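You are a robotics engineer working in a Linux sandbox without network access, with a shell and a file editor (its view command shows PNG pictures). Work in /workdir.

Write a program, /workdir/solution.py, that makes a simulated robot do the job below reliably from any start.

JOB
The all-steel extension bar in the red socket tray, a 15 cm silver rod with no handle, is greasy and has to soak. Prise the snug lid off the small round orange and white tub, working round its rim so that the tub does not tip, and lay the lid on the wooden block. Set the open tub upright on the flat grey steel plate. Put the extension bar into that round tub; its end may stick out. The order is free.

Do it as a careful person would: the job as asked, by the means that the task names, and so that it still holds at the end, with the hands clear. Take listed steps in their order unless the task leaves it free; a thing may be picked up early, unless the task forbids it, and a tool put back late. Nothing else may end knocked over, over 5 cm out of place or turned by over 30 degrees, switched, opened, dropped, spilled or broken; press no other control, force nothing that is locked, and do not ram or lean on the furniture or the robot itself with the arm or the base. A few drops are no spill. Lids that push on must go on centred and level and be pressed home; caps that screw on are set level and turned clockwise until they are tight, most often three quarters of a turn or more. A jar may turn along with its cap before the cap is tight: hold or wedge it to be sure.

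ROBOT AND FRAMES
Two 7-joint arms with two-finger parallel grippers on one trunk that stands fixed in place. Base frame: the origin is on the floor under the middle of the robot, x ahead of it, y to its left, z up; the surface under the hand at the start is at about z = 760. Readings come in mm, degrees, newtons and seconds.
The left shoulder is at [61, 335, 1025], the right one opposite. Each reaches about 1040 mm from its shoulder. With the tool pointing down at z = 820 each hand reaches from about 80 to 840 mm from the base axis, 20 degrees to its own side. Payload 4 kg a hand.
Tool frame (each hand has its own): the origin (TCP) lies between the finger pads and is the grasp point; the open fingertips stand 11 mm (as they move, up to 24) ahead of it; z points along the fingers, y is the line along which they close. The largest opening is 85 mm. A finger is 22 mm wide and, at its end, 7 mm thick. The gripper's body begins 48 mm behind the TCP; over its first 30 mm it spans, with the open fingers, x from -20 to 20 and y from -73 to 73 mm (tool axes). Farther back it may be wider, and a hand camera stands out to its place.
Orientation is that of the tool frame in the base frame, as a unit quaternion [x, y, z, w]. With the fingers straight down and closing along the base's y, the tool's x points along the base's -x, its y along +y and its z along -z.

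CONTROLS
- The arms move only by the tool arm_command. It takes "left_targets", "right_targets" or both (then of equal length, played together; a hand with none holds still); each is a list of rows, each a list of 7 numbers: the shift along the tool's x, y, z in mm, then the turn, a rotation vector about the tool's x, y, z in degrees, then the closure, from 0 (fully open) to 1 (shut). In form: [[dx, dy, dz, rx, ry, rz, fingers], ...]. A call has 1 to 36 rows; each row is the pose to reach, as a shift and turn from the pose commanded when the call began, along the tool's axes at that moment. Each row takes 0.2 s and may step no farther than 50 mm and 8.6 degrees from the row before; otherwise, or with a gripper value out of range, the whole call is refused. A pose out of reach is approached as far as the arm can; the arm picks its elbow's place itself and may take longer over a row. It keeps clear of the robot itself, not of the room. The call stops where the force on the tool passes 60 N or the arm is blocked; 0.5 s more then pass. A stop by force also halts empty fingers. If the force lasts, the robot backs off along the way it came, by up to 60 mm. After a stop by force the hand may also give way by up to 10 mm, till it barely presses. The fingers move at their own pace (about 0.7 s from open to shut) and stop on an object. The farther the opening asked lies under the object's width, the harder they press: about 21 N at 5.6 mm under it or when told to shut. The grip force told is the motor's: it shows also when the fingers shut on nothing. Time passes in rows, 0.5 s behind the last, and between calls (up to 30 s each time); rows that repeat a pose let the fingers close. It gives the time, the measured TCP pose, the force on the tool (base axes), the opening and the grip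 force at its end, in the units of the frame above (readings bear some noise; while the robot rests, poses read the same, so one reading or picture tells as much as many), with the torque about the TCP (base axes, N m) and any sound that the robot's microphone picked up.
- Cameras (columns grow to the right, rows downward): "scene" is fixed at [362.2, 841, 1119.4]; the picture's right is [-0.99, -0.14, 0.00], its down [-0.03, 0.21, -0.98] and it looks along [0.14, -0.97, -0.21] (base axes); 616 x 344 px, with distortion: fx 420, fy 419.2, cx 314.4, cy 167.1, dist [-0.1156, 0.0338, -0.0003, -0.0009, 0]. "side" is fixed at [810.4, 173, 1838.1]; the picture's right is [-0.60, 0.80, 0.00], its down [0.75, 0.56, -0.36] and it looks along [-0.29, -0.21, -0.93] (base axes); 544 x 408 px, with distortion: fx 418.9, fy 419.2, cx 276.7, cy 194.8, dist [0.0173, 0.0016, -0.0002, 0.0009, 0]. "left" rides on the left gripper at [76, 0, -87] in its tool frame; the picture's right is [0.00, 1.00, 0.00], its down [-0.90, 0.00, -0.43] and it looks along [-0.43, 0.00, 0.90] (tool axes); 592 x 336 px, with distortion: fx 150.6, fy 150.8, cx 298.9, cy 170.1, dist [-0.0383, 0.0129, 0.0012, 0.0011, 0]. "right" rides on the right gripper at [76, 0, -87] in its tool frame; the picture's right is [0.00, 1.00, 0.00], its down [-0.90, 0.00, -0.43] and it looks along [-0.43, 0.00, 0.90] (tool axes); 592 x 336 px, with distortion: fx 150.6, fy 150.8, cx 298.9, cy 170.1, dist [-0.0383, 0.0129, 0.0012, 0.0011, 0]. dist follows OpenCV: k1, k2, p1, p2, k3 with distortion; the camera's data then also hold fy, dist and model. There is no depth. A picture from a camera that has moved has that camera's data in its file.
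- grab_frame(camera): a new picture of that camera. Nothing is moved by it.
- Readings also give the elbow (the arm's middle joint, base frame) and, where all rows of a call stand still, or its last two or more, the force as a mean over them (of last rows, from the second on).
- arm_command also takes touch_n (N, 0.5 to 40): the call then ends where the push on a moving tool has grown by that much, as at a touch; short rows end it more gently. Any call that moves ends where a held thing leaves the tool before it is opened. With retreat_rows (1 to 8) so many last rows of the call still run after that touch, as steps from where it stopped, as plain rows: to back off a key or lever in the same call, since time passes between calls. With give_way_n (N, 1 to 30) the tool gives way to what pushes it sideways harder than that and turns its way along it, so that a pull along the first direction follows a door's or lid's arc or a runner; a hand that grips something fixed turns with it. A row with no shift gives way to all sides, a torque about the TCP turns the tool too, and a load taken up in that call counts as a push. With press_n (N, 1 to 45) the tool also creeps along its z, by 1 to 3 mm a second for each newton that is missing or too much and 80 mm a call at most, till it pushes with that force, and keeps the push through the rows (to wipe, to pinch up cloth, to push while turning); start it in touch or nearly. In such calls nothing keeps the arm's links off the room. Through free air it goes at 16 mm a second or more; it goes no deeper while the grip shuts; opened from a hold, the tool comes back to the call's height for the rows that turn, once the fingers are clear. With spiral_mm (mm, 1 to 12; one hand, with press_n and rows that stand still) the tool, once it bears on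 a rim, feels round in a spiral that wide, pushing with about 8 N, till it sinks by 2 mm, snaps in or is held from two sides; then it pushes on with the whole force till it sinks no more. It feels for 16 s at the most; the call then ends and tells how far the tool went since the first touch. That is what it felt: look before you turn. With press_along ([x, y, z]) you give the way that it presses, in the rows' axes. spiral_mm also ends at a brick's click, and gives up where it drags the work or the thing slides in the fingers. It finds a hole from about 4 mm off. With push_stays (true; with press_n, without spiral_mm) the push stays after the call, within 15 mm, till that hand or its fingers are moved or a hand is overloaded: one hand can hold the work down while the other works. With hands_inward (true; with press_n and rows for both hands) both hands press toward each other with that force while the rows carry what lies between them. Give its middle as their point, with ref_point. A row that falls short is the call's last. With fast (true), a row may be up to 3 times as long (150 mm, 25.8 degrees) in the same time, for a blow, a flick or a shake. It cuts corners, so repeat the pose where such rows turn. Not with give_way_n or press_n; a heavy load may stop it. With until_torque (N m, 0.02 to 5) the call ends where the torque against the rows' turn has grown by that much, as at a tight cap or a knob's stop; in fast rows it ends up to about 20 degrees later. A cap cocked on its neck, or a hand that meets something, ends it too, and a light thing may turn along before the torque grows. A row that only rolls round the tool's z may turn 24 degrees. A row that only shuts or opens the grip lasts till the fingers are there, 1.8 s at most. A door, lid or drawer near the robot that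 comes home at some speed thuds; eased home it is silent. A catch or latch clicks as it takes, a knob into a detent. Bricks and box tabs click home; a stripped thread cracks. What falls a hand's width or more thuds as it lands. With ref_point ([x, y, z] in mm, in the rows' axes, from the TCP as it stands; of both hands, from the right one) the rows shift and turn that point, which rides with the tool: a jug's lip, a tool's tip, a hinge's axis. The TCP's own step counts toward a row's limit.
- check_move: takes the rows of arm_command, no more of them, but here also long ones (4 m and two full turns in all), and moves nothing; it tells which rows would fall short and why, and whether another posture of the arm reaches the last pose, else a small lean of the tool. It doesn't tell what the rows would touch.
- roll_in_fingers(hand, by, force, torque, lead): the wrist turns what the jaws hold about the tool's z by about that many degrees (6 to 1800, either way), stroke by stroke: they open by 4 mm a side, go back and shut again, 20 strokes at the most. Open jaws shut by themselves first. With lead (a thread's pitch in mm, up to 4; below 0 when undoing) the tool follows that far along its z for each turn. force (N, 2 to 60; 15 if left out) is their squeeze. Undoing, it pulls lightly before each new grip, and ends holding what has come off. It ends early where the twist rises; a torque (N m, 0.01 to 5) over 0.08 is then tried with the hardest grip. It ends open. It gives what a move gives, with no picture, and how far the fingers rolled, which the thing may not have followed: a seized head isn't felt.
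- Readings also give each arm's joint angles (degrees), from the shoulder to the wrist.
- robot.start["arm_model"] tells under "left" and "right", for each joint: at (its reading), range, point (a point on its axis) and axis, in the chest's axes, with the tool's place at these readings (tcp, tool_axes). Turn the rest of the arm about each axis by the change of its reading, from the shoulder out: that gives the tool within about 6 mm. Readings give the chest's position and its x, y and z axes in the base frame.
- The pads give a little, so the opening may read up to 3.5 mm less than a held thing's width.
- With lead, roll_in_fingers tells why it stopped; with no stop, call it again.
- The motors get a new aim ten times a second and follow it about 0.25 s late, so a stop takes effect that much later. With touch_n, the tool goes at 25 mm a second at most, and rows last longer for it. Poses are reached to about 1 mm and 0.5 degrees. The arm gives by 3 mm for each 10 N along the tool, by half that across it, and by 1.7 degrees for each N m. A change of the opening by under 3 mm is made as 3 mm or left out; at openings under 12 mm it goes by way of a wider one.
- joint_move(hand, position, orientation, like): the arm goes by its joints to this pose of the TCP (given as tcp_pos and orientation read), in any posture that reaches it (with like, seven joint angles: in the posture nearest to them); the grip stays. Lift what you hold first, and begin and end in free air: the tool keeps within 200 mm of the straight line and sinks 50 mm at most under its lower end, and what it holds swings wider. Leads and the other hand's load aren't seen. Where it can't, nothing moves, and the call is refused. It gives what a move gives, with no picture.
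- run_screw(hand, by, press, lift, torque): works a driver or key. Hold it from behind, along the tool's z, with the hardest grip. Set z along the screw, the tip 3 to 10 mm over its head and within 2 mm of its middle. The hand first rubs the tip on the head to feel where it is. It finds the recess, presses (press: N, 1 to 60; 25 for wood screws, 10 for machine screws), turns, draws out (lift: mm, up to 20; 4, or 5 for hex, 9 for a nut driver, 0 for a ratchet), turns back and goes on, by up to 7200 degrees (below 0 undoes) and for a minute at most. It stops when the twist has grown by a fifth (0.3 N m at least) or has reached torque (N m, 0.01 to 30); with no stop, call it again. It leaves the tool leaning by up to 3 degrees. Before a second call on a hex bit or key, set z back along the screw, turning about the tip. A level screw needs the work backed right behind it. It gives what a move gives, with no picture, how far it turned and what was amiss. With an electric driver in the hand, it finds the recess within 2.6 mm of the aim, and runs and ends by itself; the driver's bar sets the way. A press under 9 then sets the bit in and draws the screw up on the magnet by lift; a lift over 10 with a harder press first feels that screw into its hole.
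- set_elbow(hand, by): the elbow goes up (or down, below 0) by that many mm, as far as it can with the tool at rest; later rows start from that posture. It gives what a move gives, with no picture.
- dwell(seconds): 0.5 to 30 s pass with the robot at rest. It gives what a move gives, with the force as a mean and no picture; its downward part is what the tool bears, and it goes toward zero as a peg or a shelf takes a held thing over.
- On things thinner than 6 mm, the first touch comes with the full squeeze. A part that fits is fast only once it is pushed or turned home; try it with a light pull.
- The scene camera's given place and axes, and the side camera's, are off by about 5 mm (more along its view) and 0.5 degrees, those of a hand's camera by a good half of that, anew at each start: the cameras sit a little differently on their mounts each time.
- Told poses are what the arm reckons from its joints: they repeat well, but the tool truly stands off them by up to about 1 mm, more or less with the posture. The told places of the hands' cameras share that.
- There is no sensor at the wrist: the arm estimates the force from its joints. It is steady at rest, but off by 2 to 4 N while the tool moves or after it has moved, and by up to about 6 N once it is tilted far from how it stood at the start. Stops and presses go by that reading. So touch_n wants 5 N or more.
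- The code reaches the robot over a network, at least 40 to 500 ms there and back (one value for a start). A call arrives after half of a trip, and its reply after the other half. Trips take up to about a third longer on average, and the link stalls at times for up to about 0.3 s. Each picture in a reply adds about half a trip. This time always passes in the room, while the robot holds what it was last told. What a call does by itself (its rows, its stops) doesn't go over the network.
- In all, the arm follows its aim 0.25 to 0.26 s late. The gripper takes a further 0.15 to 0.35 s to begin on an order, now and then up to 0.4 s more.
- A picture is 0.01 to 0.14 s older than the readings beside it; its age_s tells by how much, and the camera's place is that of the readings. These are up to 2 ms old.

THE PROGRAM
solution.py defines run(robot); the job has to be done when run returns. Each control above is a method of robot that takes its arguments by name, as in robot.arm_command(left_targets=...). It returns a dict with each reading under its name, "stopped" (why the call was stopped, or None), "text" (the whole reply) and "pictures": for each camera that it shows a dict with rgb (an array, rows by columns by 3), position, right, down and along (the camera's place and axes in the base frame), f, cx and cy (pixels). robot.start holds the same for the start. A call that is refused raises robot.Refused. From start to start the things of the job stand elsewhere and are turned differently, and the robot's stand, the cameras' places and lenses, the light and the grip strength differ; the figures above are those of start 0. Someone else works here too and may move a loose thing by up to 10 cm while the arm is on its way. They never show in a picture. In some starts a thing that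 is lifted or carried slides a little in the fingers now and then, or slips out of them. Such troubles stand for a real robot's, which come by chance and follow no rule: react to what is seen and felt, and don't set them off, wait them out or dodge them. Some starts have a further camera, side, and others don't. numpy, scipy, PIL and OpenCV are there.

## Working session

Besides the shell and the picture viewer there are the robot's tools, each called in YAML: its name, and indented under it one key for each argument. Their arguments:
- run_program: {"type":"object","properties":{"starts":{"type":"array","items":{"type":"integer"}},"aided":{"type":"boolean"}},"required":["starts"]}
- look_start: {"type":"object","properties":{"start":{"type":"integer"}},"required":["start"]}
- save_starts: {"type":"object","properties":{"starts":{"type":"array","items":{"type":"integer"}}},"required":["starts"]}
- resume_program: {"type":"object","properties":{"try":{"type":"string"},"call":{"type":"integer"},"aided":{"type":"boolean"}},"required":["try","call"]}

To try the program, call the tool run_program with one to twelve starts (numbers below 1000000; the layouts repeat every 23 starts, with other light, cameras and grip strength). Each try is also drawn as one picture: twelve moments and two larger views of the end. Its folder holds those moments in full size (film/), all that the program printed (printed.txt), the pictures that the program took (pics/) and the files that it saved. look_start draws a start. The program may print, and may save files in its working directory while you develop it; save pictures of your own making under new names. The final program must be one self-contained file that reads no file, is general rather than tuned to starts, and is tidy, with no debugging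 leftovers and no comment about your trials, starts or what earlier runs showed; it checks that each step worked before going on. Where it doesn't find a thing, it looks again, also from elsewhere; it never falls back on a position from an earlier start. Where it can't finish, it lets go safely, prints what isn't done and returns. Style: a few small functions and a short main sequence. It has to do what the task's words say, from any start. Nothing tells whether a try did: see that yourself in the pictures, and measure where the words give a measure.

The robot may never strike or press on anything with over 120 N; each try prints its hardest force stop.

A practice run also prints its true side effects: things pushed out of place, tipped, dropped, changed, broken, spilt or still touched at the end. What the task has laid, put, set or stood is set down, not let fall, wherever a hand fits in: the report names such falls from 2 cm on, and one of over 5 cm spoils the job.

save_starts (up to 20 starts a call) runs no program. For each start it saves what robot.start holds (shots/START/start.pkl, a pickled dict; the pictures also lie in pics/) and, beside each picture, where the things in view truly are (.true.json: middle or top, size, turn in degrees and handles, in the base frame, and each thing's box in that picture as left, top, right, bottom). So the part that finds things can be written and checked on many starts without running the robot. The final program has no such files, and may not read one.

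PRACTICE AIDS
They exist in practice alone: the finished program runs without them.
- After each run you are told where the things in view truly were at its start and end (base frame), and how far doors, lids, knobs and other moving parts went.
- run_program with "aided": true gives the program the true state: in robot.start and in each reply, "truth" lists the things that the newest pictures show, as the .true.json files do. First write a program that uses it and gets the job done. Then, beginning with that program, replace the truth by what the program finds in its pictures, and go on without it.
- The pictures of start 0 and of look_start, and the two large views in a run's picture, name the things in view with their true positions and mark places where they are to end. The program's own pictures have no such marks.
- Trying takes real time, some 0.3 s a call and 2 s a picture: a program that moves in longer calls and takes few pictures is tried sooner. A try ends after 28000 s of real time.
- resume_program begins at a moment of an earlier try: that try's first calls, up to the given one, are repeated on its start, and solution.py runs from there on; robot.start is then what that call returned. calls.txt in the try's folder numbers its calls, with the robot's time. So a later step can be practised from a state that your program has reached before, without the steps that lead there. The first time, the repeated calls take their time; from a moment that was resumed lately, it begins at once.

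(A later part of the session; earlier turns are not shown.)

run_program:
  starts: [199,200,201,202,203,204,205,206,207,208,209,210]

```text
start 199: the program ran to its end; ended at 296 s after 153 calls; force stops 0; side effects: none; picture: runs/077_start199/film.png
truly, at the start (base frame, mm): lid middle [521.0, 98.0, 848.0], turned -124.0 degrees; oak bench block middle [691.0, 392.0, 790.0], turned -36.0 degrees; hand cleaner tub middle [521.0, 98.0, 805.0], turned -124.0 degrees; surface plate middle [385.0, -54.0, 777.0], turned 78.0 degrees; extension bar middle [749.0, -226.0, 773.0], turned 135.0 degrees; drive socket middle [627.0, -137.0, 786.0], turned 45.0 degrees; drive socket middle [623.0, -183.0, 786.0], turned 45.0 degrees; drive socket middle [619.0, -230.0, 786.0], turned 45.0 degrees; drive socket middle [691.0, -200.0, 785.0], turned 45.0 degrees; drive socket middle [687.0, -247.0, 785.0], turned 45.0 degrees; drive socket middle [682.0, -294.0, 784.0], turned 45.0 degrees; socket tray middle [735.0, -212.0, 782.0], turned 45.0 degrees; drive socket middle [754.0, -264.0, 784.0], turned 45.0 degrees
truly, at the end (base frame, mm): lid middle [687.0, 398.0, 825.0], turned -73.0 degrees; oak bench block middle [691.0, 392.0, 790.0], turned -36.0 degrees; hand cleaner tub middle [385.0, -52.0, 839.0], turned -124.0 degrees; surface plate middle [385.0, -54.0, 777.0], turned 78.0 degrees; extension bar middle [370.0, -32.0, 862.0], turned 120.0 degrees
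Done.

start 200: the program ran to its end; ended at 318 s after 156 calls; force stops 0; side effects: none; picture: runs/077_start200/film.png
truly, at the start (base frame, mm): lid middle [584.0, 202.0, 848.0], turned -164.0 degrees; oak bench block middle [791.0, 453.0, 790.0], turned -34.0 degrees; hand cleaner tub middle [584.0, 202.0, 805.0], turned -164.0 degrees; surface plate middle [409.0, 36.0, 777.0], turned -14.0 degrees; extension bar middle [785.0, -191.0, 773.0], turned 135.0 degrees
truly, at the end (base frame, mm): lid middle [789.0, 454.0, 825.0], turned -113.0 degrees; oak bench block middle [791.0, 453.0, 790.0], turned -34.0 degrees; hand cleaner tub middle [408.0, 35.0, 839.0], turned -165.0 degrees; surface plate middle [409.0, 36.0, 777.0], turned -14.0 degrees; extension bar middle [395.0, 53.0, 861.0], turned 121.0 degrees
Done.

start 201: the program ran to its end; ended at 279 s after 155 calls; force stops 0; side effects: none; picture: runs/077_start201/film.png
truly, at the start (base frame, mm): lid middle [537.0, 151.0, 848.0], turned -40.0 degrees; oak bench block middle [757.0, 407.0, 790.0], turned -90.0 degrees; hand cleaner tub middle [537.0, 151.0, 805.0], turned -40.0 degrees; surface plate middle [358.0, -18.0, 777.0], turned 123.0 degrees; extension bar middle [749.0, -226.0, 773.0], turned 135.0 degrees
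truly, at the end (base frame, mm): lid middle [757.0, 411.0, 825.0], turned -3.0 degrees; oak bench block middle [757.0, 407.0, 790.0], turned -90.0 degrees; hand cleaner tub middle [358.0, -17.0, 839.0], turned -41.0 degrees; surface plate middle [359.0, -18.0, 777.0], turned 123.0 degrees; extension bar middle [345.0, 2.0, 862.0], turned 119.0 degrees
Done.

start 202: the program ran to its end; ended at 245 s after 148 calls; force stops 0; side effects: none; picture: runs/077_start202/film.png
truly, at the start (base frame, mm): lid middle [316.0, -9.0, 848.0], turned 147.0 degrees; oak bench block middle [406.0, 289.0, 790.0], turned -25.0 degrees; hand cleaner tub middle [316.0, -9.0, 805.0], turned 147.0 degrees; surface plate middle [404.0, -296.0, 777.0], turned 88.0 degrees; extension bar middle [790.0, -130.0, 773.0], turned -180.0 degrees; drive socket middle [640.0, -153.0, 786.0], turned 90.0 degrees; castor wheel middle [610.0, 220.0, 816.0], turned 89.0 degrees; drive socket middle [670.0, -189.0, 786.0], turned 90.0 degrees
truly, at the end (base frame, mm): lid middle [404.0, 295.0, 825.0], turned -174.0 degrees; oak bench block middle [406.0, 289.0, 790.0], turned -25.0 degrees; hand cleaner tub middle [406.0, -297.0, 839.0], turned 146.0 degrees; surface plate middle [404.0, -296.0, 777.0], turned 88.0 degrees; extension bar middle [395.0, -275.0, 862.0], turned 119.0 degrees
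Done.

start 203: the program ran to its end; ended at 288 s after 158 calls; force stops 0; side effects: none; picture: runs/077_start203/film.png
truly, at the start (base frame, mm): lid middle [436.0, 140.0, 848.0], turned -56.0 degrees; oak bench block middle [672.0, 365.0, 790.0], turned -29.0 degrees; hand cleaner tub middle [436.0, 140.0, 805.0], turned -56.0 degrees; surface plate middle [289.0, -23.0, 777.0], turned -3.0 degrees; extension bar middle [714.0, -262.0, 773.0], turned 135.0 degrees; drive socket middle [592.0, -172.0, 786.0], turned 45.0 degrees; drive socket middle [588.0, -219.0, 786.0], turned 45.0 degrees; drive socket middle [583.0, -265.0, 786.0], turned 45.0 degrees; drive socket middle [655.0, -236.0, 785.0], turned 45.0 degrees; drive socket middle [651.0, -282.0, 785.0], turned 45.0 degrees
truly, at the end (base frame, mm): lid middle [672.0, 368.0, 825.0], turned -4.0 degrees; oak bench block middle [672.0, 365.0, 790.0], turned -29.0 degrees; hand cleaner tub middle [289.0, -24.0, 839.0], turned -58.0 degrees; surface plate middle [289.0, -23.0, 777.0], turned -3.0 degrees; extension bar middle [279.0, -9.0, 859.0], turned 119.0 degrees
Done.

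start 204: the program ran to its end; ended at 280 s after 157 calls; force stops 0; side effects: none; picture: runs/077_start204/film.png
truly, at the start (base frame, mm): lid middle [513.0, 77.0, 848.0], turned 166.0 degrees; oak bench block middle [763.0, 375.0, 790.0], turned -48.0 degrees; hand cleaner tub middle [513.0, 77.0, 805.0], turned 166.0 degrees; surface plate middle [321.0, -48.0, 777.0], turned -47.0 degrees; extension bar middle [749.0, -297.0, 773.0], turned 135.0 degrees; drive socket middle [627.0, -207.0, 786.0], turned 45.0 degrees; drive socket middle [623.0, -254.0, 786.0], turned 45.0 degrees; drive socket middle [619.0, -301.0, 786.0], turned 45.0 degrees; drive socket middle [691.0, -271.0, 785.0], turned 45.0 degrees
truly, at the end (base frame, mm): lid middle [760.0, 382.0, 825.0], turned -147.0 degrees; oak bench block middle [763.0, 375.0, 790.0], turned -48.0 degrees; hand cleaner tub middle [318.0, -48.0, 839.0], turned 166.0 degrees; surface plate middle [321.0, -48.0, 777.0], turned -47.0 degrees; extension bar middle [303.0, -29.0, 862.0], turned 120.0 degrees
Done.

start 205: the program ran to its end; ended at 350 s after 189 calls; force stops 0; side effects: none; picture: runs/077_start205/film.png
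truly, at the start (base frame, mm): lid middle [523.0, 179.0, 848.0], turned -113.0 degrees; oak bench block middle [663.0, 319.0, 790.0], turned -39.0 degrees; hand cleaner tub middle [523.0, 179.0, 805.0], turned -113.0 degrees; surface plate middle [451.0, -14.0, 777.0], turned 90.0 degrees; extension bar middle [785.0, -191.0, 773.0], turned 135.0 degrees; drive socket middle [658.0, -148.0, 786.0], turned 45.0 degrees; drive socket middle [654.0, -195.0, 786.0], turned 45.0 degrees; drive socket middle [663.0, -101.0, 786.0], turned 45.0 degrees
truly, at the end (base frame, mm): lid middle [663.0, 318.0, 825.0], turned -90.0 degrees; oak bench block middle [663.0, 319.0, 790.0], turned -39.0 degrees; hand cleaner tub middle [453.0, -17.0, 839.0], turned -108.0 degrees; surface plate middle [451.0, -14.0, 777.0], turned 90.0 degrees; extension bar middle [440.0, 5.0, 863.0], turned 118.0 degrees
Setback: the bar is not well in the fingers
Done.

start 206: the program ran to its end; ended at 313 s after 176 calls; force stops 0; side effects: none; picture: runs/077_start206/film.png
truly, at the start (base frame, mm): lid middle [546.0, 202.0, 848.0], turned -46.0 degrees; oak bench block middle [817.0, 313.0, 790.0], turned 149.0 degrees; hand cleaner tub middle [546.0, 202.0, 805.0], turned -46.0 degrees; surface plate middle [352.0, -78.0, 777.0], turned -14.0 degrees; extension bar middle [749.0, -297.0, 773.0], turned 135.0 degrees; drive socket middle [627.0, -207.0, 786.0], turned 45.0 degrees; drive socket middle [623.0, -254.0, 786.0], turned 45.0 degrees; drive socket middle [619.0, -301.0, 786.0], turned 45.0 degrees; drive socket middle [691.0, -271.0, 785.0], turned 45.0 degrees; drive socket middle [687.0, -318.0, 785.0], turned 45.0 degrees; drive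 socket middle [682.0, -364.0, 784.0], turned 45.0 degrees; socket tray middle [735.0, -283.0, 782.0], turned 45.0 degrees
truly, at the end (base frame, mm): lid middle [814.0, 315.0, 825.0], turned 7.0 degrees; oak bench block middle [817.0, 313.0, 790.0], turned 149.0 degrees; hand cleaner tub middle [353.0, -81.0, 839.0], turned -48.0 degrees; surface plate middle [352.0, -78.0, 777.0], turned -14.0 degrees; extension bar middle [340.0, -63.0, 861.0], turned 120.0 degrees
Setback: the right hand was stopped (stopped in row 5 (right hand): the held thing left the tool; the commanded pose is now the measured one)
Done.

start 207: the program ran to its end; ended at 267 s after 154 calls; force stops 0; side effects: none; picture: runs/077_start207/film.png
truly, at the start (base frame, mm): lid middle [497.0, 119.0, 848.0], turned -132.0 degrees; oak bench block middle [675.0, 235.0, 790.0], turned 32.0 degrees; hand cleaner tub middle [497.0, 119.0, 805.0], turned -132.0 degrees; surface plate middle [360.0, -59.0, 777.0], turned -104.0 degrees; extension bar middle [749.0, -226.0, 773.0], turned 135.0 degrees; drive socket middle [623.0, -183.0, 786.0], turned 45.0 degrees; drive socket middle [627.0, -137.0, 786.0], turned 45.0 degrees; drive socket middle [619.0, -230.0, 786.0], turned 45.0 degrees; drive socket middle [691.0, -200.0, 785.0], turned 45.0 degrees; drive socket middle [687.0, -247.0, 785.0], turned 45.0 degrees; drive socket middle [682.0, -294.0, 784.0], turned 45.0 degrees
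truly, at the end (base frame, mm): lid middle [676.0, 237.0, 825.0], turned -55.0 degrees; oak bench block middle [675.0, 235.0, 790.0], turned 32.0 degrees; hand cleaner tub middle [360.0, -60.0, 839.0], turned -131.0 degrees; surface plate middle [360.0, -59.0, 777.0], turned -104.0 degrees; extension bar middle [346.0, -39.0, 862.0], turned 120.0 degrees
Done.

start 208: the program ran to its end; ended at 330 s after 199 calls; force stops 0; side effects: none; picture: runs/077_start208/film.png
truly, at the start (base frame, mm): lid middle [507.0, 167.0, 848.0], turned 62.0 degrees; oak bench block middle [706.0, 387.0, 790.0], turned 53.0 degrees; hand cleaner tub middle [507.0, 167.0, 805.0], turned 62.0 degrees; surface plate middle [329.0, -12.0, 777.0], turned -117.0 degrees; extension bar middle [749.0, -226.0, 773.0], turned 135.0 degrees; drive socket middle [627.0, -137.0, 786.0], turned 45.0 degrees; drive socket middle [623.0, -183.0, 786.0], turned 45.0 degrees; drive socket middle [619.0, -230.0, 786.0], turned 45.0 degrees; drive socket middle [691.0, -200.0, 785.0], turned 45.0 degrees; drive socket middle [687.0, -247.0, 785.0], turned 45.0 degrees; drive socket middle [682.0, -294.0, 784.0], turned 45.0 degrees
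truly, at the end (base frame, mm): lid middle [706.0, 385.0, 825.0], turned -176.0 degrees; oak bench block middle [706.0, 387.0, 790.0], turned 53.0 degrees; hand cleaner tub middle [328.0, -11.0, 839.0], turned 61.0 degrees; surface plate middle [329.0, -12.0, 777.0], turned -117.0 degrees; extension bar middle [315.0, 10.0, 863.0], turned 119.0 degrees
Setback: the fingers met something
Done.

start 209: the program ran to its end; ended at 279 s after 171 calls; force stops 0; side effects: none; picture: runs/077_start209/film.png
truly, at the start (base frame, mm): lid middle [304.0, -48.0, 848.0], turned 106.0 degrees; oak bench block middle [320.0, 288.0, 790.0], turned 27.0 degrees; hand cleaner tub middle [304.0, -48.0, 805.0], turned 106.0 degrees; surface plate middle [333.0, -267.0, 777.0], turned -86.0 degrees; extension bar middle [790.0, -130.0, 773.0], turned 180.0 degrees; castor wheel middle [610.0, 220.0, 816.0], turned 89.0 degrees; drive socket middle [640.0, -153.0, 786.0], turned 90.0 degrees; drive socket middle [670.0, -189.0, 786.0], turned 90.0 degrees; drive socket middle [700.0, -225.0, 786.0], turned 90.0 degrees; drive socket middle [730.0, -153.0, 785.0], turned 90.0 degrees; grey tub middle [760.0, 220.0, 840.0], turned 90.0 degrees
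truly, at the end (base frame, mm): lid middle [320.0, 290.0, 825.0], turned 88.0 degrees; oak bench block middle [320.0, 288.0, 790.0], turned 27.0 degrees; hand cleaner tub middle [332.0, -267.0, 839.0], turned 106.0 degrees; surface plate middle [333.0, -267.0, 777.0], turned -86.0 degrees; extension bar middle [320.0, -246.0, 862.0], turned 119.0 degrees
Setback: the right hand was stopped (stopped in row 5 (right hand): the held thing left the tool; the commanded pose is now the measured one)
Done.

start 210: the program ran to its end; ended at 292 s after 169 calls; force stops 0; side effects: none; picture: runs/077_start210/film.png
truly, at the start (base frame, mm): lid middle [610.0, 249.0, 848.0], turned -146.0 degrees; oak bench block middle [704.0, 399.0, 790.0], turned 52.0 degrees; hand cleaner tub middle [610.0, 249.0, 805.0], turned -146.0 degrees; surface plate middle [335.0, -6.0, 777.0], turned -11.0 degrees; extension bar middle [749.0, -226.0, 773.0], turned 135.0 degrees; drive socket middle [627.0, -137.0, 786.0], turned 45.0 degrees; drive socket middle [623.0, -183.0, 786.0], turned 45.0 degrees; drive socket middle [619.0, -230.0, 786.0], turned 45.0 degrees; drive socket middle [691.0, -200.0, 785.0], turned 45.0 degrees; drive socket middle [687.0, -247.0, 785.0], turned 45.0 degrees; drive socket middle [682.0, -294.0, 784.0], turned 45.0 degrees
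truly, at the end (base frame, mm): lid middle [700.0, 402.0, 825.0], turned -35.0 degrees; oak bench block middle [704.0, 399.0, 790.0], turned 52.0 degrees; hand cleaner tub middle [335.0, -6.0, 839.0], turned -149.0 degrees; surface plate middle [335.0, -6.0, 777.0], turned -11.0 degrees; extension bar middle [321.0, 17.0, 863.0], turned 118.0 degrees
Setback: the right hand was stopped (stopped in row 5 (right hand): the held thing left the tool; the commanded pose is now the measured one)
Done.
```

View /workdir/runs/077_start209/film.png

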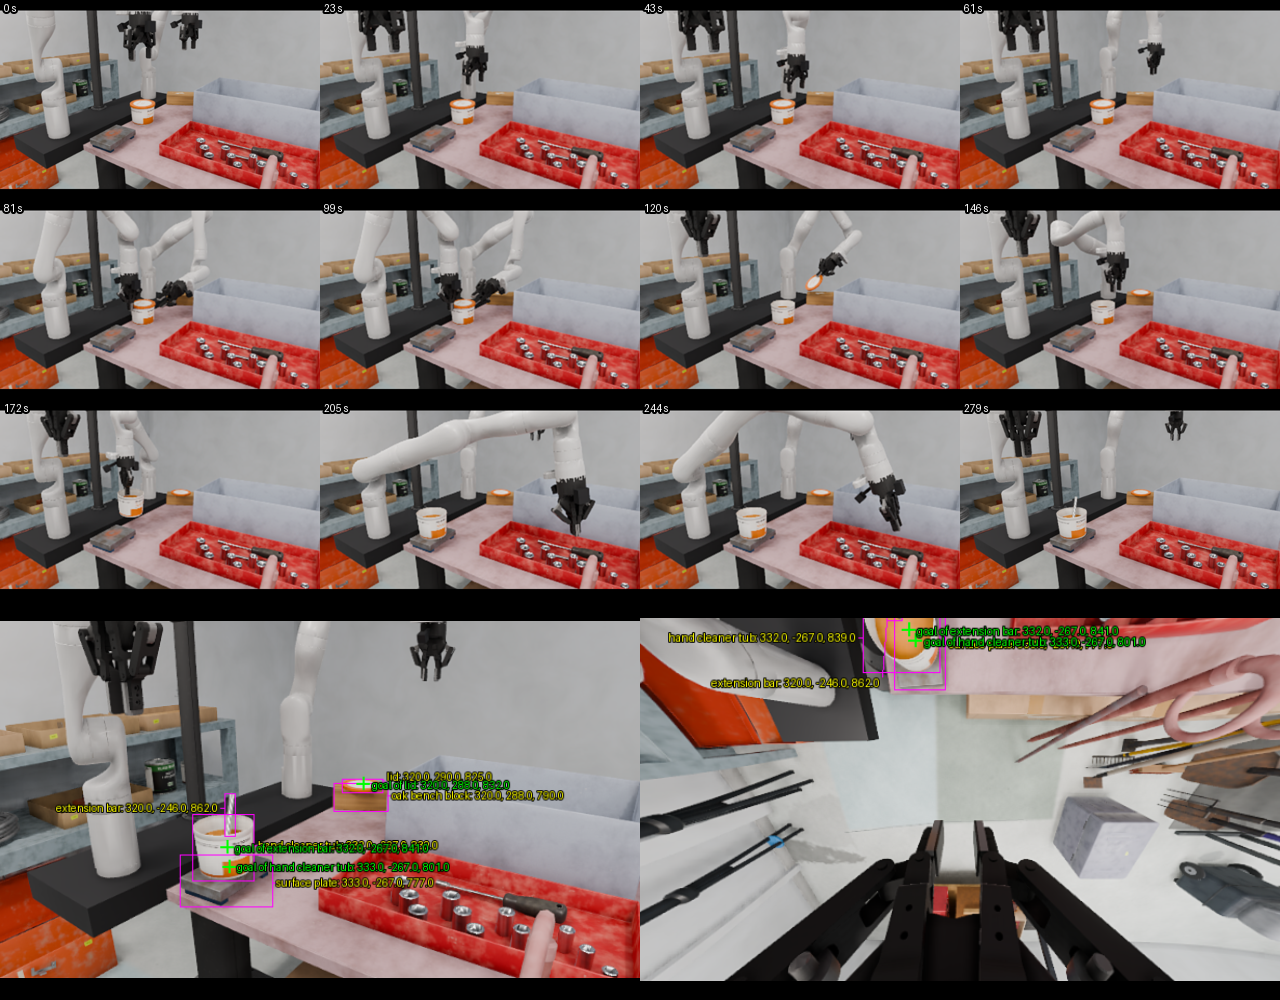

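```bash
cd /workdir && cmp solution.py runs/077_start209/solution.py && cmp solution.py final.py && echo "solution.py is the file that ran" && grep -n "^import\|^from\|print(" solution.py
```

```text
solution.py is the file that ran
2:from collections import namedtuple
3:from itertools import product
5:import cv2
6:import numpy as np
7:from scipy.spatial.transform import Rotation
934:            print("Setback:", trouble)
946:    print("Not done: " + ", ".join(goal for _, goal in steps) if steps else "Done.")
```

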